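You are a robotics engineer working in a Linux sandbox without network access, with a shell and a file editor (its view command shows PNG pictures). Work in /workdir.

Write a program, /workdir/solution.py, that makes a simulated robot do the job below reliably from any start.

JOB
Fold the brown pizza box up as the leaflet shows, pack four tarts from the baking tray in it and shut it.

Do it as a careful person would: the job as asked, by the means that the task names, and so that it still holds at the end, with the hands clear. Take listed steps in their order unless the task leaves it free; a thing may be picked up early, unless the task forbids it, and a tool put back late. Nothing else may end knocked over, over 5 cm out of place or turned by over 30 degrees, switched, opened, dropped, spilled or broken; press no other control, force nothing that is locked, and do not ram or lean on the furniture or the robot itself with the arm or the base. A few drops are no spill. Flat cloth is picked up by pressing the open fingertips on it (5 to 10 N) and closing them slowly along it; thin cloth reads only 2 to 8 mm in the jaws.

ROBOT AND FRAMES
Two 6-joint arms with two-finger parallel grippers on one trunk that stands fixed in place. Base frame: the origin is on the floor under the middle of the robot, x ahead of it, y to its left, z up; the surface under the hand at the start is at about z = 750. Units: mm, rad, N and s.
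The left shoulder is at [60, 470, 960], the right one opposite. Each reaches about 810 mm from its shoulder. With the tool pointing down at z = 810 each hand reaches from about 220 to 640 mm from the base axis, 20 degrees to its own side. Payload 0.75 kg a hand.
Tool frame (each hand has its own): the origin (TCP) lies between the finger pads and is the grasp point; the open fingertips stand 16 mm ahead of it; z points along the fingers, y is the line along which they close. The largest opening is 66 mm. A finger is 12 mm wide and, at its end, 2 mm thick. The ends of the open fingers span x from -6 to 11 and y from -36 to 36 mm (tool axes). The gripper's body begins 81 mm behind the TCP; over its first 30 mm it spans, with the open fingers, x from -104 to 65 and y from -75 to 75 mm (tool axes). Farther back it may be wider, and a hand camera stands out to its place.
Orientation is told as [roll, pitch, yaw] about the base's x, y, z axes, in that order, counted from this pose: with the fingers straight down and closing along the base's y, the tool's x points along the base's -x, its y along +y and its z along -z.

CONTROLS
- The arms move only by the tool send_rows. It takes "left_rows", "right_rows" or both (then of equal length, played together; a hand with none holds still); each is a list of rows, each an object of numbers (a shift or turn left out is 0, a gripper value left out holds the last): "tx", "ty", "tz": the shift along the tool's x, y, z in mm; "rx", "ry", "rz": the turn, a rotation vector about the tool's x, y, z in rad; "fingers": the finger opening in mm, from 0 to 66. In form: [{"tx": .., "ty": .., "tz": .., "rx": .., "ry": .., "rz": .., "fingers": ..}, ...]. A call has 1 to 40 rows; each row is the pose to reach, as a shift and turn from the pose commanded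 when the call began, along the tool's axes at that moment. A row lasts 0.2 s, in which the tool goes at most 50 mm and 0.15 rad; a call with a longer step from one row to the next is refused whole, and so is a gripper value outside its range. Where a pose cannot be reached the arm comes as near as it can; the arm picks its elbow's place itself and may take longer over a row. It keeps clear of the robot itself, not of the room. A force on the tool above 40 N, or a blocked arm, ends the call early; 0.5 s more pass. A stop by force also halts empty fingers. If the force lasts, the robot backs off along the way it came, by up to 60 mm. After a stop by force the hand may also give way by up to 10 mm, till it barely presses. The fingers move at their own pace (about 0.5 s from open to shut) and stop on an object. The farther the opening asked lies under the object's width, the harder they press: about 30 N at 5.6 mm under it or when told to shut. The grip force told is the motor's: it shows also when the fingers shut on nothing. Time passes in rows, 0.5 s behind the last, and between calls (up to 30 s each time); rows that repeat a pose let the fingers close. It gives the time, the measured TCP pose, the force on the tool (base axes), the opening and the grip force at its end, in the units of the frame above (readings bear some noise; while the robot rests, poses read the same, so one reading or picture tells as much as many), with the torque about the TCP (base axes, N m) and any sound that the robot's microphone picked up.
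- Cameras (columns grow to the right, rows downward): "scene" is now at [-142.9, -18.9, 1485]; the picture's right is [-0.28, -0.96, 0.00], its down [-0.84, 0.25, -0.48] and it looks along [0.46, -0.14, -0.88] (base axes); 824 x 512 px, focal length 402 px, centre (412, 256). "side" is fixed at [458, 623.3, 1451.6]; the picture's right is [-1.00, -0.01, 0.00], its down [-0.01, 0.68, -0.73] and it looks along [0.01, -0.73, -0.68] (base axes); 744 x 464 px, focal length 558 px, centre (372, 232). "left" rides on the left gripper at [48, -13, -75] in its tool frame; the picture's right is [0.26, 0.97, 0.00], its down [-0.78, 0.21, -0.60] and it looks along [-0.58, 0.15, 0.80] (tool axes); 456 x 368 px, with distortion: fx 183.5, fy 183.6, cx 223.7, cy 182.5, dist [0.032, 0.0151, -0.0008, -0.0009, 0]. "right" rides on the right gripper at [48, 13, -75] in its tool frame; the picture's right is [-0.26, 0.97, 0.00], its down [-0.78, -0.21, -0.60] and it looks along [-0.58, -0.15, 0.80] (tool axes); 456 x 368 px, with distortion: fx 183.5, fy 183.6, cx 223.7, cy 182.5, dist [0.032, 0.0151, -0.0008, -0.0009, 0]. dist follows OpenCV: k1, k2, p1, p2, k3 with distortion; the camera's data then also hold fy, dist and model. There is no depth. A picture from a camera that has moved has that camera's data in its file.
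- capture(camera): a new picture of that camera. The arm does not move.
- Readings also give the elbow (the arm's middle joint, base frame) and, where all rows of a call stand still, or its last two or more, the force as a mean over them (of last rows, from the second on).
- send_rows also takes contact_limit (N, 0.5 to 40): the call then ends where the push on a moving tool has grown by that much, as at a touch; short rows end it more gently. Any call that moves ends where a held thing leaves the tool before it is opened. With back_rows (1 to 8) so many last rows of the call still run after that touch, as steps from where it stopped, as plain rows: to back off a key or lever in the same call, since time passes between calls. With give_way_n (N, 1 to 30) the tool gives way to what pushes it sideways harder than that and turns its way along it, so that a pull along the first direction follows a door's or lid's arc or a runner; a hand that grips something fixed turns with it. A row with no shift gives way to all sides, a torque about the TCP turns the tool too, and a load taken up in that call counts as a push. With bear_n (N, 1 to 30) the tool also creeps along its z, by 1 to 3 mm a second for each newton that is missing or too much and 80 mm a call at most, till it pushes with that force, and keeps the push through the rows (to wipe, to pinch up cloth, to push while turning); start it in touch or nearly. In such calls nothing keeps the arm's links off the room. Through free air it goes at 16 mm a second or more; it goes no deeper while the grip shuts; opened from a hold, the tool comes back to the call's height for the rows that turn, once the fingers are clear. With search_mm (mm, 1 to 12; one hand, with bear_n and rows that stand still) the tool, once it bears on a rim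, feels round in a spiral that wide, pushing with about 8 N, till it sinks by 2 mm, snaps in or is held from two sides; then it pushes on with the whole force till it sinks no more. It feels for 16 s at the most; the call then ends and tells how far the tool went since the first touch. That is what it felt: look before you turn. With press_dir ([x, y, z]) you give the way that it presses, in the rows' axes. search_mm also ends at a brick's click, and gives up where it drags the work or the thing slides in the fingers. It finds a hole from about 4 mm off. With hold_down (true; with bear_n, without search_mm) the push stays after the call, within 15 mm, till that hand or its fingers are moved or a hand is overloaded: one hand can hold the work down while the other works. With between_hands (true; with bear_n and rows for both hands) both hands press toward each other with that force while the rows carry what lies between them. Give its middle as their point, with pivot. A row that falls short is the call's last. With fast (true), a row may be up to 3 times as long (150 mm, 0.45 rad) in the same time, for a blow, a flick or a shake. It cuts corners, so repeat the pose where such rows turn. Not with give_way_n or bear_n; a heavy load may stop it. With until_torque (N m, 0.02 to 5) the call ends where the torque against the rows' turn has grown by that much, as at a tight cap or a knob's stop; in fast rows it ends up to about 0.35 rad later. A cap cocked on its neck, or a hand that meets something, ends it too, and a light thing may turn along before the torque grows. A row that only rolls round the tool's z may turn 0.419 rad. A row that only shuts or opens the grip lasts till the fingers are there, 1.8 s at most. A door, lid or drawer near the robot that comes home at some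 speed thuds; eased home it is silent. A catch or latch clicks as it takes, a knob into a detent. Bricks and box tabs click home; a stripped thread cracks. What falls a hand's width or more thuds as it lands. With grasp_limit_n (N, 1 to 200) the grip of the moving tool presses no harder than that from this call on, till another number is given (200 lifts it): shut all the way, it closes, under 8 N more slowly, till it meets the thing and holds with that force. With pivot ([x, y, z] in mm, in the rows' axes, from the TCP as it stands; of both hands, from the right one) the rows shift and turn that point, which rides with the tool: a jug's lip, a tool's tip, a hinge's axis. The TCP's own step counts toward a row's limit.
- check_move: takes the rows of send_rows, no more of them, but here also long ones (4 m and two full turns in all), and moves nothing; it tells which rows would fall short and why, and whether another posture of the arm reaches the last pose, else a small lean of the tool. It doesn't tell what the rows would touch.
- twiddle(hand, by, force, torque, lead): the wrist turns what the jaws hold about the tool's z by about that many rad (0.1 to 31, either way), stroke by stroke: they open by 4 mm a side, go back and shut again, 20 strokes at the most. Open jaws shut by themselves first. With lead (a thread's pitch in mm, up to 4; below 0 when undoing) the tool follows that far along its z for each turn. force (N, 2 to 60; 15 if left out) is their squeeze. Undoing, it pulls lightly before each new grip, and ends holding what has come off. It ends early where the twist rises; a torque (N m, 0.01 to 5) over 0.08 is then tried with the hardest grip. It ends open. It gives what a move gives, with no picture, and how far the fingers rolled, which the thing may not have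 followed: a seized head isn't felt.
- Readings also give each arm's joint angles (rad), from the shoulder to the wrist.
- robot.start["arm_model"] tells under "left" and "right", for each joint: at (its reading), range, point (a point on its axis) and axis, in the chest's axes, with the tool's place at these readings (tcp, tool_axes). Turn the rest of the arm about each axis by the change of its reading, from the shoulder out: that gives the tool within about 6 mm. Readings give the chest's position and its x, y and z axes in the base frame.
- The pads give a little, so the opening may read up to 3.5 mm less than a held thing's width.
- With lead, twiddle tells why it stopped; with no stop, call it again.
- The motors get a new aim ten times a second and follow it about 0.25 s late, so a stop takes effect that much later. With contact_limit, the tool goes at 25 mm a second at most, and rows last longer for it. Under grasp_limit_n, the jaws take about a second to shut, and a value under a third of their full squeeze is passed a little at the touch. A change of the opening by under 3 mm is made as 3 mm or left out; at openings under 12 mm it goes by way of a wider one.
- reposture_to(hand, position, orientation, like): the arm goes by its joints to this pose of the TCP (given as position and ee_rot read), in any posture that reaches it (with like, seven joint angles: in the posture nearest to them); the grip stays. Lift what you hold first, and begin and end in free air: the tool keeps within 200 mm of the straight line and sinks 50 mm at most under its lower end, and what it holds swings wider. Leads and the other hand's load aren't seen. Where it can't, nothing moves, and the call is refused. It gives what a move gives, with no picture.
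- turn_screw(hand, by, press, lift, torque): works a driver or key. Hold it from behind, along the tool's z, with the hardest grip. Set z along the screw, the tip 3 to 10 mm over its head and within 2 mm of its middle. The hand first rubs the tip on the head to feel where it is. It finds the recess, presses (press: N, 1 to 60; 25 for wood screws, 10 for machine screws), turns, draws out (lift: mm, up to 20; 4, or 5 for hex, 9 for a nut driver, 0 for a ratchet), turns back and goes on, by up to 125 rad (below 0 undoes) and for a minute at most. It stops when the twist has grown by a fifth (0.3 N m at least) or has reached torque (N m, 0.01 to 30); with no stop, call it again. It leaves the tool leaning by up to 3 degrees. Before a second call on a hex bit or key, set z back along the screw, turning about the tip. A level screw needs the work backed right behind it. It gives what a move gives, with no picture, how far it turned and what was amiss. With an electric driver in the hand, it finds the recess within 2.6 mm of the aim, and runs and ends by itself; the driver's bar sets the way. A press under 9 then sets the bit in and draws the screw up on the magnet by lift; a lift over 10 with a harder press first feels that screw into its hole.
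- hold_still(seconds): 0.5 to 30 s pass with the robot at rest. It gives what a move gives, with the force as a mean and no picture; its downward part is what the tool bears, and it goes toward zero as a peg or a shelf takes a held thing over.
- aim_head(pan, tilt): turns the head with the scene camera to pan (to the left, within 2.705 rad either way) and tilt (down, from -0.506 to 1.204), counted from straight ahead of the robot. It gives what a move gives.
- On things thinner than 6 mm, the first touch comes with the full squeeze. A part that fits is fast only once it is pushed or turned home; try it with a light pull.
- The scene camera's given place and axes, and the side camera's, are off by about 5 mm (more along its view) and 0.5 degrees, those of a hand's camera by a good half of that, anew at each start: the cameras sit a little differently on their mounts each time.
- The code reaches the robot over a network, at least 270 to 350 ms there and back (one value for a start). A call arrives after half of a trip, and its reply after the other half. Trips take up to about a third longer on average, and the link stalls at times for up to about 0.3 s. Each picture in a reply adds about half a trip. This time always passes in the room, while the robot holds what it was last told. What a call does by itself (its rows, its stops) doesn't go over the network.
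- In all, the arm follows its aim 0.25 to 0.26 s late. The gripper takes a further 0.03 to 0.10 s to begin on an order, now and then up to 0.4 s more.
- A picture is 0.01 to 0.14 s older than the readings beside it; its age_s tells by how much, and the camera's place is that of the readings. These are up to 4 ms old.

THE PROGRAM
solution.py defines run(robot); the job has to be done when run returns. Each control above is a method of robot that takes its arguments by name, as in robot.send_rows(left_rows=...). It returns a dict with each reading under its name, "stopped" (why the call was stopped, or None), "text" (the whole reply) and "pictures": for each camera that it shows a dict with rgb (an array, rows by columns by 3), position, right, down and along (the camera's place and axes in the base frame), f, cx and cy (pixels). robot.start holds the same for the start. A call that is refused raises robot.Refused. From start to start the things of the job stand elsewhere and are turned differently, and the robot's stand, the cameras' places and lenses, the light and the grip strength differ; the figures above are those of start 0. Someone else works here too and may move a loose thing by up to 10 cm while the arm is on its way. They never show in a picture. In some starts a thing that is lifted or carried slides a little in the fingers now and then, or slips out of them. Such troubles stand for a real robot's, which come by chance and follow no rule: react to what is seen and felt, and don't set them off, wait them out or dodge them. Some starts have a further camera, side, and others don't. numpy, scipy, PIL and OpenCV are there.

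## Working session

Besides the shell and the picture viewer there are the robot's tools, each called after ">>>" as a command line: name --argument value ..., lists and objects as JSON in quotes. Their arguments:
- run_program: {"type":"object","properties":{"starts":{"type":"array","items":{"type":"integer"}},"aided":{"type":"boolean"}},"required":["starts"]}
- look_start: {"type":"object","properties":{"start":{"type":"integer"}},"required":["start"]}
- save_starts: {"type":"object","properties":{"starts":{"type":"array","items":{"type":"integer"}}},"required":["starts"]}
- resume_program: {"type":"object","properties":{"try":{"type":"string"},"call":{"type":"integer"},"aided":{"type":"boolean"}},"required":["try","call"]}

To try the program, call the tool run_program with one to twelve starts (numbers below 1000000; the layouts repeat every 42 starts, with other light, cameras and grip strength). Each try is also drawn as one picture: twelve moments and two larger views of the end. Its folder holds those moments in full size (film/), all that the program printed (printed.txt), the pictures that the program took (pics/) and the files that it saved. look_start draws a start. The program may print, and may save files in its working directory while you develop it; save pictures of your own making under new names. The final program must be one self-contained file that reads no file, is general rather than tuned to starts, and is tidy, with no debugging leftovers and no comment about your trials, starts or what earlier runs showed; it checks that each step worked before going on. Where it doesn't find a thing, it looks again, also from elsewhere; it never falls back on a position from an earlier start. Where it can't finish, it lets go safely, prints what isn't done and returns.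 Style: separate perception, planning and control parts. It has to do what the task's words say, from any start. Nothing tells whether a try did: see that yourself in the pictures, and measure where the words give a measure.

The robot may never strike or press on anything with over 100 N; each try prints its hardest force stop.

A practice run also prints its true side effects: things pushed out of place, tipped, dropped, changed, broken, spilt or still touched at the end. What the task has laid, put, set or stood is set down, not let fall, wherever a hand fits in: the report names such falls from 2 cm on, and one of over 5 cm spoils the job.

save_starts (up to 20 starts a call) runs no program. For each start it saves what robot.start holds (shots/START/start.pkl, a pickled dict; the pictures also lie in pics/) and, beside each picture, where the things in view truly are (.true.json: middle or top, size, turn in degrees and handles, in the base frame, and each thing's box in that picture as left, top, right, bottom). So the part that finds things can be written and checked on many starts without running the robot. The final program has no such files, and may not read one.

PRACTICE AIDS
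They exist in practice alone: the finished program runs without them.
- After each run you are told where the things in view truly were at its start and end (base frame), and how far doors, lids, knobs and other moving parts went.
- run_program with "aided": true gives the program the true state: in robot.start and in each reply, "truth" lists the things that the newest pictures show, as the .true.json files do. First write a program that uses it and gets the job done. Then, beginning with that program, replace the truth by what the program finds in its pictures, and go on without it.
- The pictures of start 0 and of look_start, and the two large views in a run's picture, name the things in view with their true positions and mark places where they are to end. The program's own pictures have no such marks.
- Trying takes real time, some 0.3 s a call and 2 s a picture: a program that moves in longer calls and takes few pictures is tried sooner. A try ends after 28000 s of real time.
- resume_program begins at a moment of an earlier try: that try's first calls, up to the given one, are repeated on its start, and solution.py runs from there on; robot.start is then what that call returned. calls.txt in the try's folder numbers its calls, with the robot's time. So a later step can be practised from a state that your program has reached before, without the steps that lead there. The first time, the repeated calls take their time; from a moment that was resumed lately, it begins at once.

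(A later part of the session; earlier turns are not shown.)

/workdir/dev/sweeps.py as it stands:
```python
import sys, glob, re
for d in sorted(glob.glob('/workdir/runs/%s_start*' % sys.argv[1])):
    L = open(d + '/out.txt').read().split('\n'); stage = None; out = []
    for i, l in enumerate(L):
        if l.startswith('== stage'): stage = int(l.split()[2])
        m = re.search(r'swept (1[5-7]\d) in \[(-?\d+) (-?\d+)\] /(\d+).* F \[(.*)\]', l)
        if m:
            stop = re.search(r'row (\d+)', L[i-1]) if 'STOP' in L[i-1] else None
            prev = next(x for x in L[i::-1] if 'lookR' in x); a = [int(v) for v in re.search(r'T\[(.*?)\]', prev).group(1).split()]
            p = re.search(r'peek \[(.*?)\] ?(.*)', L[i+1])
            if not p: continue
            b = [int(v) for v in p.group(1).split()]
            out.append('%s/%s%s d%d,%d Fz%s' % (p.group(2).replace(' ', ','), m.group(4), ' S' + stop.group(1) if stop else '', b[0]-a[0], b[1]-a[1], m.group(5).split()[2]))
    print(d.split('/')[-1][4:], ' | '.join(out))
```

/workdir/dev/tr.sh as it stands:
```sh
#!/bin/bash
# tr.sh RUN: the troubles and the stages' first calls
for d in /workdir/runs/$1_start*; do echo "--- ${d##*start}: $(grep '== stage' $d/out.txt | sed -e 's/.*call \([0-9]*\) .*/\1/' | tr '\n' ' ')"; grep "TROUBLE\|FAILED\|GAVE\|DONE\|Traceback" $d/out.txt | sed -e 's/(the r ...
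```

>>> run_program --starts '[1,4,15,19,0,3,8,14,17,2]' --aided true

```text
start 1: the program ran to its end; ended at 1714 s after 773 calls; force stops 1, the hardest at 40 N; side effects: none; picture: runs/074_start1/film.png
truly, at the start (base frame, mm): brown pizza box middle [333.0, -138.0, 751.0], turned 173.0 degrees; tart middle [493.0, 263.0, 764.0], turned 144.0 degrees; brown pizza box inside top [333.0, -140.0, 753.0], turned 173.0 degrees; tart middle [401.0, 188.0, 764.0], turned -6.0 degrees; tart middle [409.0, 271.0, 764.0], turned 94.0 degrees; tart middle [484.0, 179.0, 764.0], turned 44.0 degrees; brown pizza box front wall middle [348.0, -23.0, 751.0], turned to -0.0 degrees (shut 90.0, open 0.0); brown pizza box wall top middle [351.0, 4.0, 751.0], turned to -0.0 degrees (shut 90.0, open 0.0); brown pizza box inner wall middle [354.0, 31.0, 751.0], turned to 0.0 degrees (shut 90.0, open 0.0); brown pizza box left front ear middle [457.0, -35.0, 751.0], turned to -0.0 degrees (shut 90.0, open 0.0); brown pizza box right front ear middle [238.0, -8.0, 751.0], turned to -0.0 degrees (shut 90.0, open 0.0); brown pizza box left side middle [443.0, -152.0, 751.0], turned to 0.0 degrees (shut 90.0, open 0.0); brown pizza box right side middle [223.0, -124.0, 751.0], turned to 0.0 degrees (shut 90.0, open 0.0); baking tray middle [447.0, 225.0, 754.0], turned -6.0 degrees; brown pizza box back wall middle [318.0, -253.0, 751.0], turned to -0.0 degrees (shut 90.0, open 0.0); brown pizza box left back ear middle [428.0, -266.0, 751.0], turned to 0.0 degrees (shut 90.0, open 0.0)
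truly, at the end (base frame, mm): brown pizza box middle [358.0, -193.0, 751.0], turned -180.0 degrees; tart middle [330.0, -217.0, 763.0], turned -32.0 degrees; brown pizza box inside top [358.0, -195.0, 753.0], turned -180.0 degrees; tart middle [384.0, -215.0, 763.0], turned 103.0 degrees; tart middle [389.0, -153.0, 763.0], turned 57.0 degrees; tart middle [330.0, -153.0, 763.0], turned 103.0 degrees; red towel middle [316.0, 540.0, 771.0], its own corners [[346.0, 591.0, 751.0], [360.0, 477.0, 751.0], [314.0, 502.0, 787.0], [289.0, 646.0, 751.0]], 27% lying open; baking tray middle [447.0, 225.0, 754.0], turned -6.0 degrees; brown pizza box right back ear middle [299.0, -282.0, 776.0], turned to 89.4 degrees (shut 90.0, open 0.0); brown pizza box back wall middle [359.0, -286.0, 776.0], turned to 87.4 degrees (shut 90.0, open 0.0); brown pizza box left back ear middle [418.0, -281.0, 776.0], turned to 89.5 degrees (shut 90.0, open 0.0)
truly, parts that move: brown pizza box front wall turns from 90 (shut) to 0 (open) degrees: -0 at the start, -0.2 to 90.6 on the way, 89.4 at the end; brown pizza box wall top turns from 90 (shut) to 0 (open) degrees: -0 at the start, -0 to 95.1 on the way, 85 at the end; brown pizza box inner wall turns from 90 (shut) to 0 (open) degrees: 0 at the start, 0 to 155.7 on the way, 94.6 at the end; brown pizza box left front ear turns from 90 (shut) to 0 (open) degrees: -0 at the start, -11.6 to 146 on the way, 89.6 at the end; brown pizza box right front ear turns from 90 (shut) to 0 (open) degrees: -0 at the start, -19.7 to 148.9 on the way, 89.6 at the end; brown pizza box left side turns from 90 (shut) to 0 (open) degrees: 0 at the start, 0 to 140.1 on the way, 89.4 at the end; brown pizza box right side turns from 90 (shut) to 0 (open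) degrees: 0 at the start, 0 to 143.2 on the way, 89.7 at the end; brown pizza box back wall turns from 90 (shut) to 0 (open) degrees: -0 at the start, -3.5 to 90.5 on the way, 87.4 at the end

start 4: the program ran to its end; ended at 1981 s after 898 calls; force stops 0; side effects: none; picture: runs/074_start4/film.png
truly, at the start (base frame, mm): brown pizza box middle [426.0, -236.0, 751.0], turned 158.0 degrees; tart middle [412.0, 24.0, 764.0], turned -124.0 degrees; brown pizza box inside top [426.0, -237.0, 753.0], turned 158.0 degrees; tart middle [410.0, 143.0, 764.0], turned -174.0 degrees; tart middle [471.0, 85.0, 764.0], turned 136.0 degrees; tart middle [352.0, 83.0, 764.0], turned -74.0 degrees; brown pizza box right side middle [323.0, -195.0, 751.0], turned to 0.0 degrees (shut 90.0, open 0.0); baking tray middle [411.0, 84.0, 754.0], turned 136.0 degrees; brown pizza box right front ear middle [367.0, -86.0, 751.0], turned to -0.0 degrees (shut 90.0, open 0.0); brown pizza box right back ear middle [281.0, -302.0, 751.0], turned to 0.0 degrees (shut 90.0, open 0.0); brown pizza box front wall middle [469.0, -128.0, 751.0], turned to -0.0 degrees (shut 90.0, open 0.0); brown pizza box back wall middle [384.0, -343.0, 751.0], turned to -0.0 degrees (shut 90.0, open 0.0); brown pizza box wall top middle [479.0, -103.0, 751.0], turned to -0.0 degrees (shut 90.0, open 0.0); brown pizza box left side middle [529.0, -276.0, 751.0], turned to 0.0 degrees (shut 90.0, open 0.0); brown pizza box inner wall middle [489.0, -78.0, 751.0], turned to 0.0 degrees (shut 90.0, open 0.0); brown pizza box left front ear middle [572.0, -167.0, 751.0], turned to -0.0 degrees (shut 90.0, open 0.0)
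truly, at the end (base frame, mm): brown pizza box middle [386.0, -222.0, 751.0], turned 178.0 degrees; tart middle [356.0, -246.0, 763.0], turned -146.0 degrees; brown pizza box inside top [386.0, -224.0, 753.0], turned 178.0 degrees; tart middle [415.0, -249.0, 763.0], turned 0.0 degrees; tart middle [420.0, -186.0, 763.0], turned 102.0 degrees; tart middle [359.0, -183.0, 763.0], turned 156.0 degrees; red towel middle [416.0, 390.0, 771.0], its own corners [[446.0, 441.0, 751.0], [460.0, 327.0, 751.0], [414.0, 352.0, 787.0], [389.0, 496.0, 751.0]], 27% lying open; brown pizza box right back ear middle [323.0, -308.0, 776.0], turned to 89.6 degrees (shut 90.0, open 0.0); brown pizza box back wall middle [383.0, -315.0, 776.0], turned to 87.5 degrees (shut 90.0, open 0.0); brown pizza box left back ear middle [443.0, -313.0, 776.0], turned to 89.6 degrees (shut 90.0, open 0.0); baking tray middle [411.0, 84.0, 754.0], turned 136.0 degrees; brown pizza box lid middle [386.0, -229.0, 797.0], turned to 94.1 degrees (shut 90.0, open 0.0); brown pizza box right lid wing middle [304.0, -223.0, 778.0], turned to 87.8 degrees (shut 90.0, open 0.0)
truly, parts that move: brown pizza box right side turns from 90 (shut) to 0 (open) degrees: 0 at the start, 0 to 147.2 on the way, 89.5 at the end; brown pizza box right front ear turns from 90 (shut) to 0 (open) degrees: -0 at the start, -29.5 to 149 on the way, 89.6 at the end; brown pizza box right back ear turns from 90 (shut) to 0 (open) degrees: 0 at the start, -29.4 to 139.6 on the way, 89.6 at the end; brown pizza box front wall turns from 90 (shut) to 0 (open) degrees: -0 at the start, -0.3 to 90.6 on the way, 89.6 at the end; brown pizza box back wall turns from 90 (shut) to 0 (open) degrees: -0 at the start, -2.2 to 91 on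 the way, 87.5 at the end; brown pizza box wall top turns from 90 (shut) to 0 (open) degrees: -0 at the start, -0 to 95.1 on the way, 78.5 at the end; brown pizza box left side turns from 90 (shut) to 0 (open) degrees: 0 at the start, 0 to 141.3 on the way, 89.5 at the end; brown pizza box inner wall turns from 90 (shut) to 0 (open) degrees: 0 at the start, 0 to 155.4 on the way, 101.9 at the end

start 15: the program ran to its end; ended at 1854 s after 813 calls; force stops 0; side effects: none; picture: runs/074_start15/film.png
truly, at the start (base frame, mm): brown pizza box middle [439.0, -242.0, 751.0], turned 161.0 degrees; tart middle [420.0, 64.0, 764.0], turned -43.0 degrees; brown pizza box inside top [438.0, -244.0, 753.0], turned 161.0 degrees; tart middle [477.0, 125.0, 764.0], turned 57.0 degrees; tart middle [538.0, 68.0, 764.0], turned 107.0 degrees; tart middle [481.0, 7.0, 764.0], turned 7.0 degrees; brown pizza box right side middle [334.0, -205.0, 751.0], turned to 0.0 degrees (shut 90.0, open 0.0); brown pizza box front wall middle [477.0, -133.0, 751.0], turned to -0.0 degrees (shut 90.0, open 0.0); brown pizza box right front ear middle [374.0, -95.0, 751.0], turned to -0.0 degrees (shut 90.0, open 0.0); brown pizza box wall top middle [486.0, -107.0, 751.0], turned to -0.0 degrees (shut 90.0, open 0.0); brown pizza box back wall middle [400.0, -351.0, 751.0], turned to -0.0 degrees (shut 90.0, open 0.0); brown pizza box left side middle [543.0, -279.0, 751.0], turned to 0.0 degrees (shut 90.0, open 0.0); brown pizza box right back ear middle [296.0, -314.0, 751.0], turned to 0.0 degrees (shut 90.0, open 0.0); brown pizza box inner wall middle [495.0, -82.0, 751.0], turned to 0.0 degrees (shut 90.0, open 0.0); brown pizza box left front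 ear middle [582.0, -168.0, 751.0], turned to -0.0 degrees (shut 90.0, open 0.0); baking tray middle [479.0, 66.0, 754.0], turned -43.0 degrees
truly, at the end (base frame, mm): brown pizza box middle [358.0, -198.0, 751.0], turned 178.0 degrees; tart middle [329.0, -224.0, 763.0], turned -13.0 degrees; brown pizza box inside top [358.0, -200.0, 753.0], turned 178.0 degrees; tart middle [385.0, -227.0, 763.0], turned 28.0 degrees; tart middle [392.0, -165.0, 763.0], turned 79.0 degrees; tart middle [327.0, -163.0, 763.0], turned 23.0 degrees; red towel middle [366.0, 390.0, 771.0], its own corners [[396.0, 441.0, 751.0], [410.0, 327.0, 751.0], [364.0, 352.0, 787.0], [339.0, 496.0, 751.0]], 27% lying open; brown pizza box right back ear middle [295.0, -284.0, 776.0], turned to 89.4 degrees (shut 90.0, open 0.0); brown pizza box back wall middle [355.0, -291.0, 776.0], turned to 87.4 degrees (shut 90.0, open 0.0); brown pizza box left back ear middle [415.0, -289.0, 776.0], turned to 89.6 degrees (shut 90.0, open 0.0)
truly, parts that move: brown pizza box right side turns from 90 (shut) to 0 (open) degrees: 0 at the start, 0 to 139.6 on the way, 89.7 at the end; brown pizza box front wall turns from 90 (shut) to 0 (open) degrees: -0 at the start, -0.3 to 90.6 on the way, 89.5 at the end; brown pizza box right front ear turns from 90 (shut) to 0 (open) degrees: -0 at the start, -11.1 to 145.7 on the way, 89.6 at the end; brown pizza box wall top turns from 90 (shut) to 0 (open) degrees: -0 at the start, -0.1 to 95.2 on the way, 81.9 at the end; brown pizza box back wall turns from 90 (shut) to 0 (open) degrees: -0 at the start, -0.7 to 90.7 on the way, 87.4 at the end; brown pizza box left side turns from 90 (shut) to 0 (open) degrees: 0 at the start, 0 to 140.6 on the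 way, 89.5 at the end; brown pizza box right back ear turns from 90 (shut) to 0 (open) degrees: 0 at the start, -11.1 to 143 on the way, 89.4 at the end; brown pizza box inner wall turns from 90 (shut) to 0 (open) degrees: 0 at the start, -0.4 to 147.6 on the way, 98 at the end

start 19: the program ran to its end; ended at 1798 s after 796 calls; force stops 2, the hardest at 44 N; side effects: tart was let fall 3 cm into its place; picture: runs/074_start19/film.png
truly, at the start (base frame, mm): brown pizza box middle [364.0, -155.0, 751.0], turned 165.0 degrees; tart middle [466.0, 161.0, 764.0], turned -20.0 degrees; brown pizza box inside top [364.0, -157.0, 753.0], turned 165.0 degrees; tart middle [516.0, 269.0, 764.0], turned 30.0 degrees; tart middle [437.0, 240.0, 764.0], turned -70.0 degrees; tart middle [545.0, 190.0, 764.0], turned 80.0 degrees; baking tray middle [491.0, 215.0, 754.0], turned -70.0 degrees; red towel middle [366.0, 490.0, 771.0], its own corners [[396.0, 541.0, 751.0], [410.0, 427.0, 751.0], [364.0, 452.0, 787.0], [339.0, 596.0, 751.0]], 27% lying open; brown pizza box right side middle [257.0, -128.0, 751.0], turned to -0.0 degrees (shut 90.0, open 0.0); brown pizza box right front ear middle [286.0, -14.0, 751.0], turned to -0.0 degrees (shut 90.0, open 0.0); brown pizza box front wall middle [393.0, -43.0, 751.0], turned to -0.0 degrees (shut 90.0, open 0.0); brown pizza box right back ear middle [228.0, -239.0, 751.0], turned to 0.0 degrees (shut 90.0, open 0.0); brown pizza box wall top middle [400.0, -17.0, 751.0], turned to -0.0 degrees (shut 90.0, open 0.0); brown pizza box inner wall middle [407.0, 9.0, 751.0], turned to 0.0 degrees (shut 90.0, open 0.0); brown pizza box back wall middle [335.0, -268.0, 751.0], turned to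 -0.0 degrees (shut 90.0, open 0.0); brown pizza box left side middle [471.0, -183.0, 751.0], turned to 0.0 degrees (shut 90.0, open 0.0)
truly, at the end (base frame, mm): brown pizza box middle [425.0, -247.0, 751.0], turned -153.0 degrees; tart middle [371.0, -210.0, 763.0], turned -26.0 degrees; brown pizza box inside top [425.0, -249.0, 753.0], turned -153.0 degrees; tart middle [415.0, -243.0, 763.0], turned -63.0 degrees; tart middle [422.0, -184.0, 763.0], turned 61.0 degrees; tart middle [344.0, -168.0, 774.0], turned 22.0 degrees; brown pizza box lid flap middle [520.0, -435.0, 942.0], turned to 53.1 degrees (shut 90.0, open 0.0); brown pizza box right lid wing middle [424.0, -429.0, 860.0], turned to 87.4 degrees (shut 90.0, open 0.0); brown pizza box lid middle [505.0, -405.0, 848.0], turned to 34.6 degrees (shut 90.0, open 0.0); brown pizza box left lid wing middle [572.0, -354.0, 860.0], turned to 88.1 degrees (shut 90.0, open 0.0); red towel middle [366.0, 490.0, 771.0], its own corners [[396.0, 541.0, 751.0], [410.0, 427.0, 751.0], [364.0, 452.0, 787.0], [339.0, 596.0, 751.0]], 27% lying open; brown pizza box right back ear middle [413.0, -356.0, 776.0], turned to 83.3 degrees (shut 90.0, open 0.0); brown pizza box left back ear middle [519.0, -302.0, 776.0], turned to 83.4 degrees (shut 90.0, open 0.0); brown pizza box back wall middle [476.0, -348.0, 762.0], turned to 26.2 degrees (shut 90.0, open 0.0); brown pizza box right side middle [347.0, -286.0, 776.0], turned to 89.6 degrees (shut 90.0, open 0.0); brown pizza box left side middle [502.0, -208.0, 776.0], turned to 89.7 degrees (shut 90.0, open 0.0)
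truly, parts that move: brown pizza box right side turns from 90 (shut) to 0 (open) degrees: -0 at the start, -0 to 141 on the way, 89.6 at the end; brown pizza box right front ear turns from 90 (shut) to 0 (open) degrees: -0 at the start, -13.4 to 142.9 on the way, 89.6 at the end; brown pizza box front wall turns from 90 (shut) to 0 (open) degrees: -0 at the start, -0.2 to 91.3 on the way, 89.4 at the end; brown pizza box right back ear turns from 90 (shut) to 0 (open) degrees: 0 at the start, -13.4 to 140.7 on the way, 83.3 at the end; brown pizza box wall top turns from 90 (shut) to 0 (open) degrees: -0 at the start, -0 to 95.1 on the way, 93.2 at the end; brown pizza box inner wall turns from 90 (shut) to 0 (open) degrees: 0 at the start, -0.6 to 155.1 on the way, 86 at the end; brown pizza box back wall turns from 90 (shut) to 0 (open) degrees: -0 at the start, -2.6 to 79.5 on the way, 26.2 at the end; brown pizza box left side turns from 90 (shut) to 0 (open) degrees: 0 at the start, 0 to 139.7 on the way, 89.7 at the end
FAILED packing the tarts

start 0: the program ran to its end; ended at 1467 s after 629 calls; force stops 0; side effects: none; picture: runs/074_start0/film.png
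truly, at the start (base frame, mm): brown pizza box middle [438.0, -149.0, 751.0], turned 156.0 degrees; tart middle [501.0, 224.0, 764.0], turned 87.0 degrees; brown pizza box inside top [438.0, -150.0, 753.0], turned 156.0 degrees; tart middle [564.0, 124.0, 764.0], turned 37.0 degrees; tart middle [583.0, 206.0, 764.0], turned 137.0 degrees; tart middle [482.0, 143.0, 764.0], turned -13.0 degrees; baking tray middle [532.0, 174.0, 754.0], turned -13.0 degrees; brown pizza box right front ear middle [385.0, 3.0, 751.0], turned to -0.0 degrees (shut 90.0, open 0.0); brown pizza box right side middle [337.0, -104.0, 751.0], turned to 0.0 degrees (shut 90.0, open 0.0); red towel middle [416.0, 440.0, 771.0], its own corners [[446.0, 491.0, 751.0], [460.0, 377.0, 751.0], [414.0, 402.0, 787.0], [389.0, 546.0, 751.0]], 27% lying open; brown pizza box right back ear middle [291.0, -209.0, 751.0], turned to 0.0 degrees (shut 90.0, open 0.0); brown pizza box inner wall middle [508.0, 7.0, 751.0], turned to 0.0 degrees (shut 90.0, open 0.0); brown pizza box wall top middle [497.0, -18.0, 751.0], turned to -0.0 degrees (shut 90.0, open 0.0); brown pizza box front wall middle [486.0, -43.0, 751.0], turned to -0.0 degrees (shut 90.0, open 0.0); brown pizza box back wall middle [391.0, -255.0, 751.0], turned to -0.0 degrees (shut 90.0, open 0.0); brown pizza box right lid wing middle [253.0, -317.0, 751.0], turned to 0.0 degrees (shut 90.0, open 0.0)
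truly, at the end (base frame, mm): brown pizza box middle [363.0, -196.0, 751.0], turned 179.0 degrees; tart middle [334.0, -221.0, 763.0], turned -42.0 degrees; brown pizza box inside top [363.0, -198.0, 753.0], turned 179.0 degrees; tart middle [390.0, -222.0, 763.0], turned 96.0 degrees; tart middle [396.0, -161.0, 763.0], turned 51.0 degrees; tart middle [332.0, -160.0, 763.0], turned 98.0 degrees; red towel middle [416.0, 440.0, 771.0], its own corners [[446.0, 491.0, 751.0], [460.0, 377.0, 751.0], [414.0, 402.0, 787.0], [389.0, 546.0, 751.0]], 27% lying open; brown pizza box back wall middle [362.0, -289.0, 776.0], turned to 87.5 degrees (shut 90.0, open 0.0); baking tray middle [532.0, 174.0, 754.0], turned -13.0 degrees; brown pizza box left back ear middle [421.0, -286.0, 776.0], turned to 89.5 degrees (shut 90.0, open 0.0)
truly, parts that move: brown pizza box right front ear turns from 90 (shut) to 0 (open) degrees: -0 at the start, -17.3 to 146.5 on the way, 89.6 at the end; brown pizza box right side turns from 90 (shut) to 0 (open) degrees: 0 at the start, 0 to 142.3 on the way, 89.7 at the end; brown pizza box right back ear turns from 90 (shut) to 0 (open) degrees: 0 at the start, -17.3 to 146.4 on the way, 89.4 at the end; brown pizza box inner wall turns from 90 (shut) to 0 (open) degrees: 0 at the start, 0 to 155 on the way, 94.6 at the end; brown pizza box wall top turns from 90 (shut) to 0 (open) degrees: -0 at the start, -0.3 to 95.1 on the way, 85.9 at the end; brown pizza box front wall turns from 90 (shut) to 0 (open) degrees: -0 at the start, -0.2 to 90.6 on the way, 89.5 at the end; brown pizza box back wall turns from 90 (shut) to 0 (open) degrees: -0 at the start, -2.2 to 90.5 on the way, 87.5 at the end; brown pizza box right lid wing turns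 from 90 (shut) to 0 (open) degrees: 0 at the start, -0.6 to 149.6 on the way, 87.8 at the end

start 3: the program ran to its end; ended at 2253 s after 997 calls; force stops 3, the hardest at 42 N; side effects: none; picture: runs/074_start3/film.png
truly, at the start (base frame, mm): brown pizza box middle [511.0, -267.0, 751.0], turned 166.0 degrees; tart middle [624.0, 110.0, 764.0], turned -25.0 degrees; brown pizza box inside top [510.0, -269.0, 753.0], turned 166.0 degrees; tart middle [555.0, 158.0, 764.0], turned -125.0 degrees; tart middle [506.0, 90.0, 764.0], turned -75.0 degrees; tart middle [575.0, 41.0, 764.0], turned 25.0 degrees; baking tray middle [565.0, 100.0, 754.0], turned -125.0 degrees; brown pizza box right front ear middle [433.0, -126.0, 751.0], turned to -0.0 degrees (shut 90.0, open 0.0); brown pizza box right side middle [404.0, -240.0, 751.0], turned to 0.0 degrees (shut 90.0, open 0.0); brown pizza box right back ear middle [375.0, -352.0, 751.0], turned to 0.0 degrees (shut 90.0, open 0.0); brown pizza box inner wall middle [553.0, -103.0, 751.0], turned to 0.0 degrees (shut 90.0, open 0.0); brown pizza box wall top middle [546.0, -129.0, 751.0], turned to -0.0 degrees (shut 90.0, open 0.0); brown pizza box front wall middle [540.0, -155.0, 751.0], turned to -0.0 degrees (shut 90.0, open 0.0); red towel middle [416.0, 440.0, 771.0], its own corners [[446.0, 491.0, 751.0], [460.0, 377.0, 751.0], [414.0, 402.0, 787.0], [389.0, 546.0, 751.0]], 27% lying open; brown pizza box back wall middle [482.0, -380.0, 751.0], turned to -0.0 degrees (shut 90.0, open 0.0)
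truly, at the end (base frame, mm): brown pizza box middle [376.0, -187.0, 751.0], turned 180.0 degrees; tart middle [347.0, -208.0, 763.0], turned -102.0 degrees; brown pizza box inside top [376.0, -188.0, 753.0], turned 180.0 degrees; tart middle [403.0, -210.0, 763.0], turned 89.0 degrees; tart middle [410.0, -147.0, 763.0], turned -164.0 degrees; tart middle [343.0, -147.0, 763.0], turned -58.0 degrees; red towel middle [416.0, 440.0, 771.0], its own corners [[446.0, 491.0, 751.0], [460.0, 377.0, 751.0], [414.0, 402.0, 787.0], [389.0, 546.0, 751.0]], 27% lying open; brown pizza box right back ear middle [316.0, -275.0, 776.0], turned to 89.5 degrees (shut 90.0, open 0.0); brown pizza box back wall middle [376.0, -279.0, 776.0], turned to 88.5 degrees (shut 90.0, open 0.0); brown pizza box left back ear middle [435.0, -275.0, 776.0], turned to 91.0 degrees (shut 90.0, open 0.0)
truly, parts that move: brown pizza box right front ear turns from 90 (shut) to 0 (open) degrees: -0 at the start, -27.9 to 146.1 on the way, 89.6 at the end; brown pizza box right side turns from 90 (shut) to 0 (open) degrees: 0 at the start, 0 to 146.4 on the way, 89.4 at the end; brown pizza box right back ear turns from 90 (shut) to 0 (open) degrees: 0 at the start, -27.9 to 150.3 on the way, 89.5 at the end; brown pizza box inner wall turns from 90 (shut) to 0 (open) degrees: 0 at the start, -0.1 to 155.3 on the way, 93.7 at the end; brown pizza box wall top turns from 90 (shut) to 0 (open) degrees: -0 at the start, -0.1 to 95.1 on the way, 86.8 at the end; brown pizza box front wall turns from 90 (shut) to 0 (open) degrees: -0 at the start, -0.7 to 90.6 on the way, 89.5 at the end; brown pizza box back wall turns from 90 (shut) to 0 (open) degrees: -0 at the start, -3.1 to 90.5 on the way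, 88.5 at the end; brown pizza box right lid wing turns from 90 (shut) to 0 (open) degrees: 0 at the start, 0 to 149.8 on the way, 87.8 at the end

start 8: the program ran to its end; ended at 1637 s after 741 calls; force stops 0; side effects: none; picture: runs/074_start8/film.png
truly, at the start (base frame, mm): brown pizza box middle [371.0, -208.0, 751.0], turned 170.0 degrees; tart middle [466.0, 173.0, 764.0], turned -102.0 degrees; brown pizza box inside top [371.0, -210.0, 753.0], turned 170.0 degrees; tart middle [419.0, 282.0, 764.0], turned -152.0 degrees; tart middle [497.0, 251.0, 764.0], turned 158.0 degrees; tart middle [388.0, 204.0, 764.0], turned -52.0 degrees; brown pizza box front wall middle [392.0, -94.0, 751.0], turned to -0.0 degrees (shut 90.0, open 0.0); brown pizza box right front ear middle [283.0, -73.0, 751.0], turned to -0.0 degrees (shut 90.0, open 0.0); brown pizza box right side middle [262.0, -188.0, 751.0], turned to 0.0 degrees (shut 90.0, open 0.0); brown pizza box wall top middle [397.0, -67.0, 751.0], turned to -0.0 degrees (shut 90.0, open 0.0); brown pizza box inner wall middle [401.0, -41.0, 751.0], turned to 0.0 degrees (shut 90.0, open 0.0); brown pizza box left front ear middle [501.0, -112.0, 751.0], turned to -0.0 degrees (shut 90.0, open 0.0); brown pizza box left side middle [480.0, -228.0, 751.0], turned to 0.0 degrees (shut 90.0, open 0.0); brown pizza box back wall middle [350.0, -322.0, 751.0], turned to -0.0 degrees (shut 90.0, open 0.0); brown pizza box right back ear middle [242.0, -302.0, 751.0], turned to 0.0 degrees (shut 90.0, open 0.0); baking tray middle [442.0, 228.0, 754.0], turned 158.0 degrees
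truly, at the end (base frame, mm): brown pizza box middle [378.0, -215.0, 751.0], turned 176.0 degrees; tart middle [347.0, -240.0, 763.0], turned -82.0 degrees; brown pizza box inside top [378.0, -217.0, 753.0], turned 176.0 degrees; tart middle [402.0, -240.0, 763.0], turned -44.0 degrees; tart middle [414.0, -180.0, 763.0], turned 166.0 degrees; tart middle [354.0, -174.0, 763.0], turned 116.0 degrees; red towel middle [366.0, 490.0, 771.0], its own corners [[396.0, 541.0, 751.0], [410.0, 427.0, 751.0], [364.0, 452.0, 787.0], [339.0, 596.0, 751.0]], 27% lying open; baking tray middle [442.0, 228.0, 754.0], turned 158.0 degrees; brown pizza box right back ear middle [312.0, -299.0, 776.0], turned to 89.4 degrees (shut 90.0, open 0.0); brown pizza box back wall middle [371.0, -307.0, 776.0], turned to 87.6 degrees (shut 90.0, open 0.0); brown pizza box left back ear middle [431.0, -307.0, 776.0], turned to 89.7 degrees (shut 90.0, open 0.0); brown pizza box lid middle [377.0, -222.0, 797.0], turned to 93.8 degrees (shut 90.0, open 0.0); square bowl middle [747.0, 458.0, 922.0], turned -85.0 degrees
truly, parts that move: brown pizza box front wall turns from 90 (shut) to 0 (open) degrees: -0 at the start, -0.2 to 90.6 on the way, 89.5 at the end; brown pizza box right front ear turns from 90 (shut) to 0 (open) degrees: -0 at the start, -19.6 to 145.4 on the way, 89.6 at the end; brown pizza box right side turns from 90 (shut) to 0 (open) degrees: 0 at the start, 0 to 143.1 on the way, 89.4 at the end; brown pizza box wall top turns from 90 (shut) to 0 (open) degrees: -0 at the start, -0.1 to 95.1 on the way, 85.8 at the end; brown pizza box inner wall turns from 90 (shut) to 0 (open) degrees: 0 at the start, -0.1 to 155.5 on the way, 94.7 at the end; brown pizza box left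 front ear turns from 90 (shut) to 0 (open) degrees: -0 at the start, -6.3 to 149.2 on the way, 89.6 at the end; brown pizza box left side turns from 90 (shut) to 0 (open) degrees: 0 at the start, 0 to 138.8 on the way, 89.4 at the end; brown pizza box back wall turns from 90 (shut) to 0 (open) degrees: -0 at the start, -2.1 to 90.6 on the way, 87.6 at the end

start 14: the program ran to its end; ended at 1484 s after 654 calls; force stops 1, the hardest at 42 N; side effects: none; picture: runs/074_start14/film.png
truly, at the start (base frame, mm): brown pizza box middle [409.0, -345.0, 751.0], turned -152.0 degrees; tart middle [371.0, -13.0, 764.0], turned 38.0 degrees; brown pizza box inside top [410.0, -347.0, 753.0], turned -152.0 degrees; tart middle [438.0, 39.0, 764.0], turned 88.0 degrees; tart middle [320.0, 54.0, 764.0], turned 138.0 degrees; tart middle [386.0, 105.0, 764.0], turned -172.0 degrees; baking tray middle [379.0, 46.0, 754.0], turned 38.0 degrees; brown pizza box inner wall middle [330.0, -195.0, 751.0], turned to 0.0 degrees (shut 90.0, open 0.0); brown pizza box front wall middle [355.0, -243.0, 751.0], turned to -0.0 degrees (shut 90.0, open 0.0); brown pizza box wall top middle [343.0, -219.0, 751.0], turned to -0.0 degrees (shut 90.0, open 0.0); brown pizza box left front ear middle [452.0, -190.0, 751.0], turned to -0.0 degrees (shut 90.0, open 0.0); brown pizza box right front ear middle [257.0, -293.0, 751.0], turned to -0.0 degrees (shut 90.0, open 0.0); brown pizza box right side middle [311.0, -397.0, 751.0], turned to 0.0 degrees (shut 90.0, open 0.0); red towel middle [366.0, 340.0, 771.0], its own corners [[396.0, 391.0, 751.0], [410.0, 277.0, 751.0], [364.0, 302.0, 787.0], [339.0, 446.0, 751.0]], 27% lying open; brown pizza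 box left side middle [507.0, -294.0, 751.0], turned to 0.0 degrees (shut 90.0, open 0.0); brown pizza box back wall middle [463.0, -448.0, 751.0], turned to -0.0 degrees (shut 90.0, open 0.0)
truly, at the end (base frame, mm): brown pizza box middle [347.0, -200.0, 751.0], turned 177.0 degrees; tart middle [315.0, -223.0, 763.0], turned 24.0 degrees; brown pizza box inside top [347.0, -202.0, 753.0], turned 177.0 degrees; tart middle [376.0, -234.0, 763.0], turned -154.0 degrees; tart middle [379.0, -167.0, 763.0], turned 65.0 degrees; tart middle [386.0, 105.0, 764.0], turned -172.0 degrees; brown pizza box wall top middle [351.0, -112.0, 800.0], turned to 78.6 degrees (shut 90.0, open 0.0); brown pizza box right lid wing middle [257.0, -330.0, 875.0], turned to 87.8 degrees (shut 90.0, open 0.0); brown pizza box right side middle [261.0, -196.0, 776.0], turned to 90.3 degrees (shut 90.0, open 0.0); brown pizza box lid middle [339.0, -352.0, 867.0], turned to 31.2 degrees (shut 90.0, open 0.0); brown pizza box inner wall middle [351.0, -115.0, 777.0], turned to 100.4 degrees (shut 90.0, open 0.0); brown pizza box front wall middle [352.0, -108.0, 776.0], turned to 89.5 degrees (shut 90.0, open 0.0); brown pizza box right front ear middle [294.0, -109.0, 775.0], turned to 89.6 degrees (shut 90.0, open 0.0); brown pizza box left lid wing middle [423.0, -339.0, 875.0], turned to 84.6 degrees (shut 90.0, open 0.0); brown pizza box left side middle [434.0, -205.0, 776.0], turned to 88.7 degrees (shut 90.0, open 0.0); brown pizza box right back ear middle [283.0, -287.0, 775.0], turned to 86.7 degrees (shut 90.0, open 0.0)
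truly, parts that move: brown pizza box inner wall turns from 90 (shut) to 0 (open) degrees: 0 at the start, 0 to 150.7 on the way, 100.4 at the end; brown pizza box front wall turns from 90 (shut) to 0 (open) degrees: -0 at the start, -0.2 to 90.6 on the way, 89.5 at the end; brown pizza box wall top turns from 90 (shut) to 0 (open) degrees: -0 at the start, -0 to 92.6 on the way, 78.6 at the end; brown pizza box left front ear turns from 90 (shut) to 0 (open) degrees: -0 at the start, -8.5 to 144 on the way, 89.6 at the end; brown pizza box right front ear turns from 90 (shut) to 0 (open) degrees: -0 at the start, -10 to 145.8 on the way, 89.6 at the end; brown pizza box right side turns from 90 (shut) to 0 (open) degrees: 0 at the start, 0 to 139.5 on the way, 90.3 at the end; brown pizza box left side turns from 90 (shut) to 0 (open) degrees: 0 at the start, 0 to 140.2 on the way, 88.7 at the end; brown pizza box back wall turns from 90 (shut) to 0 (open) degrees: -0 at the start, -3 to 91.2 on the way, 42.2 at the end
FAILED packing the tarts

start 17: the program ran to its end; ended at 1684 s after 739 calls; force stops 0; side effects: none; picture: runs/074_start17/film.png
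truly, at the start (base frame, mm): brown pizza box middle [392.0, -259.0, 751.0], turned -171.0 degrees; tart middle [473.0, 104.0, 764.0], turned 180.0 degrees; brown pizza box inside top [392.0, -261.0, 753.0], turned -171.0 degrees; tart middle [473.0, 20.0, 764.0], turned -80.0 degrees; tart middle [389.0, 105.0, 764.0], turned -130.0 degrees; tart middle [389.0, 21.0, 764.0], turned -30.0 degrees; baking tray middle [431.0, 62.0, 754.0], turned 180.0 degrees; brown pizza box inner wall middle [365.0, -91.0, 751.0], turned to 0.0 degrees (shut 90.0, open 0.0); brown pizza box wall top middle [369.0, -118.0, 751.0], turned to -0.0 degrees (shut 90.0, open 0.0); brown pizza box back wall middle [411.0, -373.0, 751.0], turned to -0.0 degrees (shut 90.0, open 0.0); brown pizza box left side middle [501.0, -241.0, 751.0], turned to 0.0 degrees (shut 90.0, open 0.0); brown pizza box front wall middle [374.0, -145.0, 751.0], turned to -0.0 degrees (shut 90.0, open 0.0); brown pizza box right side middle [283.0, -277.0, 751.0], turned to 0.0 degrees (shut 90.0, open 0.0); brown pizza box left back ear middle [520.0, -355.0, 751.0], turned to 0.0 degrees (shut 90.0, open 0.0); brown pizza box right back ear middle [302.0, -390.0, 751.0], turned to 0.0 degrees (shut 90.0, open 0.0); brown pizza box left front ear middle [482.0, -125.0, 751.0], turned to -0.0 degrees (shut 90.0, open 0.0)
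truly, at the end (base frame, mm): brown pizza box middle [366.0, -190.0, 751.0], turned -179.0 degrees; tart middle [334.0, -221.0, 763.0], turned -39.0 degrees; brown pizza box inside top [366.0, -192.0, 753.0], turned -179.0 degrees; tart middle [398.0, -220.0, 763.0], turned -8.0 degrees; tart middle [395.0, -153.0, 763.0], turned -147.0 degrees; tart middle [331.0, -155.0, 763.0], turned 156.0 degrees; red towel middle [416.0, 340.0, 771.0], its own corners [[446.0, 391.0, 751.0], [460.0, 277.0, 751.0], [414.0, 302.0, 787.0], [389.0, 446.0, 751.0]], 27% lying open; brown pizza box right back ear middle [307.0, -279.0, 776.0], turned to 89.4 degrees (shut 90.0, open 0.0); brown pizza box back wall middle [367.0, -283.0, 776.0], turned to 87.6 degrees (shut 90.0, open 0.0); brown pizza box left back ear middle [427.0, -278.0, 776.0], turned to 89.4 degrees (shut 90.0, open 0.0)
truly, parts that move: brown pizza box inner wall turns from 90 (shut) to 0 (open) degrees: 0 at the start, 0 to 154.9 on the way, 95.1 at the end; brown pizza box wall top turns from 90 (shut) to 0 (open) degrees: -0 at the start, -0.1 to 95.1 on the way, 84.2 at the end; brown pizza box back wall turns from 90 (shut) to 0 (open) degrees: -0 at the start, -1.4 to 90.8 on the way, 87.6 at the end; brown pizza box left side turns from 90 (shut) to 0 (open) degrees: 0 at the start, 0 to 144.1 on the way, 89.6 at the end; brown pizza box front wall turns from 90 (shut) to 0 (open) degrees: -0 at the start, -0.2 to 90.6 on the way, 89.4 at the end; brown pizza box right side turns from 90 (shut) to 0 (open) degrees: 0 at the start, 0 to 143.9 on the way, 89.7 at the end; brown pizza box left back ear turns from 90 (shut) to 0 (open) degrees: 0 at the start, -22 to 143.2 on the way, 89.4 at the end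; brown pizza box right back ear turns from 90 (shut) to 0 (open) degrees: 0 at the start, -21.8 to 145.1 on the way, 89.4 at the end

start 2: the program ran to its end; ended at 2603 s after 1229 calls; force stops 0; side effects: tart box lid is still touched; picture: runs/074_start2/film.png
truly, at the start (base frame, mm): brown pizza box middle [375.0, -146.0, 751.0], turned 164.0 degrees; tart middle [459.0, 284.0, 764.0], turned 160.0 degrees; brown pizza box inside top [374.0, -148.0, 753.0], turned 164.0 degrees; tart middle [390.0, 187.0, 764.0], turned 10.0 degrees; tart middle [376.0, 270.0, 764.0], turned 110.0 degrees; tart middle [473.0, 201.0, 764.0], turned 60.0 degrees; brown pizza box right side middle [268.0, -115.0, 751.0], turned to 0.0 degrees (shut 90.0, open 0.0); brown pizza box front wall middle [407.0, -35.0, 751.0], turned to -0.0 degrees (shut 90.0, open 0.0); brown pizza box right front ear middle [301.0, -2.0, 751.0], turned to -0.0 degrees (shut 90.0, open 0.0); brown pizza box wall top middle [415.0, -9.0, 751.0], turned to -0.0 degrees (shut 90.0, open 0.0); brown pizza box inner wall middle [422.0, 17.0, 751.0], turned to 0.0 degrees (shut 90.0, open 0.0); brown pizza box back wall middle [342.0, -257.0, 751.0], turned to -0.0 degrees (shut 90.0, open 0.0); brown pizza box left side middle [481.0, -177.0, 751.0], turned to 0.0 degrees (shut 90.0, open 0.0); brown pizza box right back ear middle [236.0, -226.0, 751.0], turned to 0.0 degrees (shut 90.0, open 0.0); brown pizza box left front ear middle [514.0, -64.0, 751.0], turned to -0.0 degrees (shut 90.0, open 0.0); baking tray middle [424.0, 236.0, 754.0], turned 10.0 degrees
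truly, at the end (base frame, mm): brown pizza box middle [373.0, -221.0, 751.0], turned 174.0 degrees; tart middle [343.0, -248.0, 763.0], turned -21.0 degrees; brown pizza box inside top [373.0, -223.0, 753.0], turned 174.0 degrees; tart middle [400.0, -253.0, 763.0], turned 112.0 degrees; tart middle [411.0, -182.0, 763.0], turned 69.0 degrees; tart middle [352.0, -178.0, 763.0], turned 111.0 degrees; brown pizza box lid middle [363.0, -310.0, 872.0], turned to 55.3 degrees (shut 90.0, open 0.0); brown pizza box lid flap middle [368.0, -265.0, 964.0], turned to 35.9 degrees (shut 90.0, open 0.0); brown pizza box right lid wing middle [283.0, -283.0, 869.0], turned to 87.6 degrees (shut 90.0, open 0.0); brown pizza box wall top middle [383.0, -133.0, 800.0], turned to 84.7 degrees (shut 90.0, open 0.0); brown pizza box front wall middle [383.0, -130.0, 776.0], turned to 89.4 degrees (shut 90.0, open 0.0); brown pizza box inner wall middle [382.0, -137.0, 776.0], turned to 94.4 degrees (shut 90.0, open 0.0); brown pizza box left lid wing middle [447.0, -301.0, 869.0], turned to 87.6 degrees (shut 90.0, open 0.0); brown pizza box right front ear middle [325.0, -127.0, 776.0], turned to 89.6 degrees (shut 90.0, open 0.0); brown pizza box left front ear middle [440.0, -139.0, 776.0], turned to 89.6 degrees (shut 90.0, open 0.0); brown pizza box back wall middle [361.0, -326.0, 771.0], turned to 54.5 degrees (shut 90.0, open 0.0)
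truly, parts that move: brown pizza box right side turns from 90 (shut) to 0 (open) degrees: 0 at the start, 0 to 142.6 on the way, 89 at the end; brown pizza box front wall turns from 90 (shut) to 0 (open) degrees: -0 at the start, -0.2 to 90.6 on the way, 89.4 at the end; brown pizza box right front ear turns from 90 (shut) to 0 (open) degrees: -0 at the start, -13.5 to 142.6 on the way, 89.6 at the end; brown pizza box wall top turns from 90 (shut) to 0 (open) degrees: -0 at the start, -0 to 95.1 on the way, 84.7 at the end; brown pizza box inner wall turns from 90 (shut) to 0 (open) degrees: 0 at the start, -0.5 to 154.2 on the way, 94.4 at the end; brown pizza box back wall turns from 90 (shut) to 0 (open) degrees: -0 at the start, -2.1 to 90.6 on the way, 54.5 at the end; brown pizza box left side turns from 90 (shut) to 0 (open) degrees: 0 at the start, 0 to 139.3 on the way, 89 at the end; brown pizza box right back ear turns from 90 (shut) to 0 (open) degrees: 0 at the start, -13.8 to 144.1 on the way, 90.3 at the end
FAILED shutting the box
```

```bash
cd /workdir; dev/tr.sh 074; python3 dev/sweeps.py 074; grep -c ASTRAY runs/074_*/out.txt
```

```text
--- 0: 0 14 165 197 321 393 406 475 595 
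== DONE call 628 t1466
--- 1: 0 14 227 297 432 505 518 588 708 
57 TROUBLE the right arm was row 18  at 40 N  pinch < crease < fold_sides
198 TROUBLE the right arm was short of its goal carry < bring < crease < fold_sides
== DONE call 770 t1713
--- 14: 0 14 208 242 354 425 449 506 
74 TROUBLE the right arm was row 20  at 42 N  pinch < crease < fold_sides
573 TROUBLE a tart is out of reach hand_over < pack_tarts
589 TROUBLE a tart is out of reach hand_over < pack_tarts
605 TROUBLE a tart is out of reach hand_over < pack_tarts
621 TROUBLE a tart is out of reach hand_over < pack_tarts
637 TROUBLE a tart is out of reach hand_over < pack_tarts
653 TROUBLE a tart is out of reach hand_over < pack_tarts
FAILED packing the tarts
--- 15: 0 14 266 300 432 512 536 606 747 
716 TROUBLE a tart is not where it was seen pick < pack < pack_tarts
== DONE call 809 t1854
--- 17: 0 14 166 218 340 409 433 502 609 
696 TROUBLE the lid does not stay shut shut_box
== DONE call 738 t1683
--- 19: 0 14 241 275 456 531 544 615 
84 TROUBLE the right arm was row 20  at 41 N  pinch < crease < fold_sides
731 TROUBLE the right arm was row 12 (right hand): the held thing left the tool; the commanded pose is now the measured one put < pack < pack_tarts
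758 TROUBLE the right arm was row 16  at 44 N  put < pack < pack_tarts
770 TROUBLE the box is not where it was expected look < look < hover < overview
778 TROUBLE the box is not where it was expected look < look < hover < overview
786 TROUBLE the box is not where it was expected look < look < hover < overview
794 TROUBLE the box is not where it was expected look < look < hover < overview
FAILED packing the tarts
--- 2: 0 12 181 213 360 442 455 524 644 
731 TROUBLE the lid does not stay shut shut_box
827 TROUBLE the lid does not stay shut shut_box
931 TROUBLE the lid does not stay shut shut_box
1027 TROUBLE the lid does not stay shut shut_box
1131 TROUBLE the lid does not stay shut shut_box
1227 TROUBLE the lid does not stay shut shut_box
FAILED shutting the box
--- 3: 0 14 189 440 577 729 742 812 932 
33 TROUBLE the right arm was row 12  at 40 N  prise < crease < fold_sides
88 TROUBLE the right arm was row 3  at 40 N   pinch < crease < fold_sides
245 TROUBLE the near back ear does not stay in fold_ears
278 TROUBLE the near back ear does not stay in fold_ears
317 TROUBLE the near back ear does not stay in fold_ears
350 TROUBLE the near back ear does not stay in fold_ears
389 TROUBLE the near back ear does not stay in fold_ears
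== DONE call 994 t2252
--- 4: 0 14 163 215 335 412 436 505 625 
712 TROUBLE the lid does not stay shut shut_box
816 TROUBLE the lid does not stay shut shut_box
== DONE call 895 t1980
--- 8: 0 14 191 229 333 407 420 489 609 
696 TROUBLE the lid does not stay shut shut_box
== DONE call 738 t1637
start0 ns=133/22 d-1,0 Fz22 | nbe=-14,nfe=-14,ns=141/50 d0,1 Fz22 | fs=136/19 d-2,-1 Fz13 | fbe=-13,ffe=-13,fs=141/52 d-3,-2 Fz21 | inner=140/19 d0,0 Fz19 | inner=155,top=13/42 d0,-2 Fz13
start1 nbe=-9,nfe=-9,ns=139/32 d-3,0 Fz27 | nbe=-16,nfe=-16,ns=142/52 d-1,0 Fz26 | fs=106,nbe=-7,nfe=-7/31 S13 d-27,-1 Fz12 | fs=96,nbe=-7,nfe=-7/43 S13 d-41,-3 Fz10 | fs=94,nbe=-7,nfe=-7/46 S13 d-44,-6 Fz13 | fbe=-11,ffe=-11,fs=140,nbe=-7,nfe=-7/48 d-3,-1 Fz17 | inner=156,nbe=88/30 d0,1 Fz21
start14 ns=123/28 S14 d10,1 Fz11 | ns=139/46 S13 d7,0 Fz12 | fs=104/33 S13 d-33,-5 Fz10 | fbe=-8,ffe=-8,fs=140/43 d1,0 Fz14 | inner=151,top=0/28 d0,0 Fz21
start15 ns=132/19 d-2,0 Fz24 | nbe=-11,nfe=-11,ns=140/48 d0,0 Fz22 | fs=102/36 S13 d-34,-3 Fz12 | fbe=-9,ffe=-9,fs=140/43 d0,-1 Fz12 | inner=148,top=0/24 d-1,0 Fz21
start17 ns=135/24 d-2,0 Fz28 | nbe=-16,nfe=-16,ns=142/50 d-1,0 Fz23 | fs=134,nbe=-9,nfe=-9/25 d-3,0 Fz14 | fbe=-11,ffe=-11,fs=142,nbe=-9,nfe=-9/50 d-4,-2 Fz21 | inner=155/35 d0,2 Fz23
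start19 ns=108/25 S15 d22,-7 Fz10 | ns=120/44 S13 d16,-6 Fz5 | nbe=-12,nfe=-12,ns=140/48 d0,1 Fz21 | fs=134/19 d-1,0 Fz13 | fs=139/49 d-5,-3 Fz12 | inner=145,top=0/25 d0,1 Fz19 | inner=155,top=11/42 d-1,-2 Fz12
start2 ns=112/29 S14 d14,-6 Fz15 | ns=139/40 S13 d4,0 Fz16 | fs=115/22 S21 d-15,-3 Fz10 | fs=137/40 S13 d-3,-2 Fz11 | inner=154,top=0/28 d0,2 Fz22
start3 ns=122/23 d2,0 Fz26 | nbe=-16,nfe=-16,ns=143/42 d-2,1 Fz25 | fs=138,nbe=-13,nfe=-12/27 d0,0 Fz15 | inner=142,top=1/24 d-1,0 Fz18 | inner=155/42 d-2,-2 Fz14
start4 ns=133/18 d-2,0 Fz22 | nbe=-12,nfe=-12,ns=143/46 d-2,1 Fz25 | fs=136,nbe=-12,nfe=-12/27 d-2,-2 Fz17 | fbe=-12,ffe=-12,fs=141,nbe=-12,nfe=-12/52 d-4,-2 Fz22 | inner=155/30 d0,2 Fz20
start8 ns=113/18 S1 d19,-10 Fz11 | ns=134/41 S13 d4,-2 Fz11 | nbe=-15,nfe=-15,ns=142/49 d0,1 Fz24 | fs=138/34 d2,0 Fz13 | inner=155,top=1/29 d1,1 Fz16
runs/074_start0/out.txt:0
runs/074_start1/out.txt:0
runs/074_start14/out.txt:0
runs/074_start15/out.txt:0
runs/074_start17/out.txt:0
runs/074_start19/out.txt:0
runs/074_start2/out.txt:0
runs/074_start3/out.txt:0
runs/074_start4/out.txt:0
runs/074_start8/out.txt:0
```

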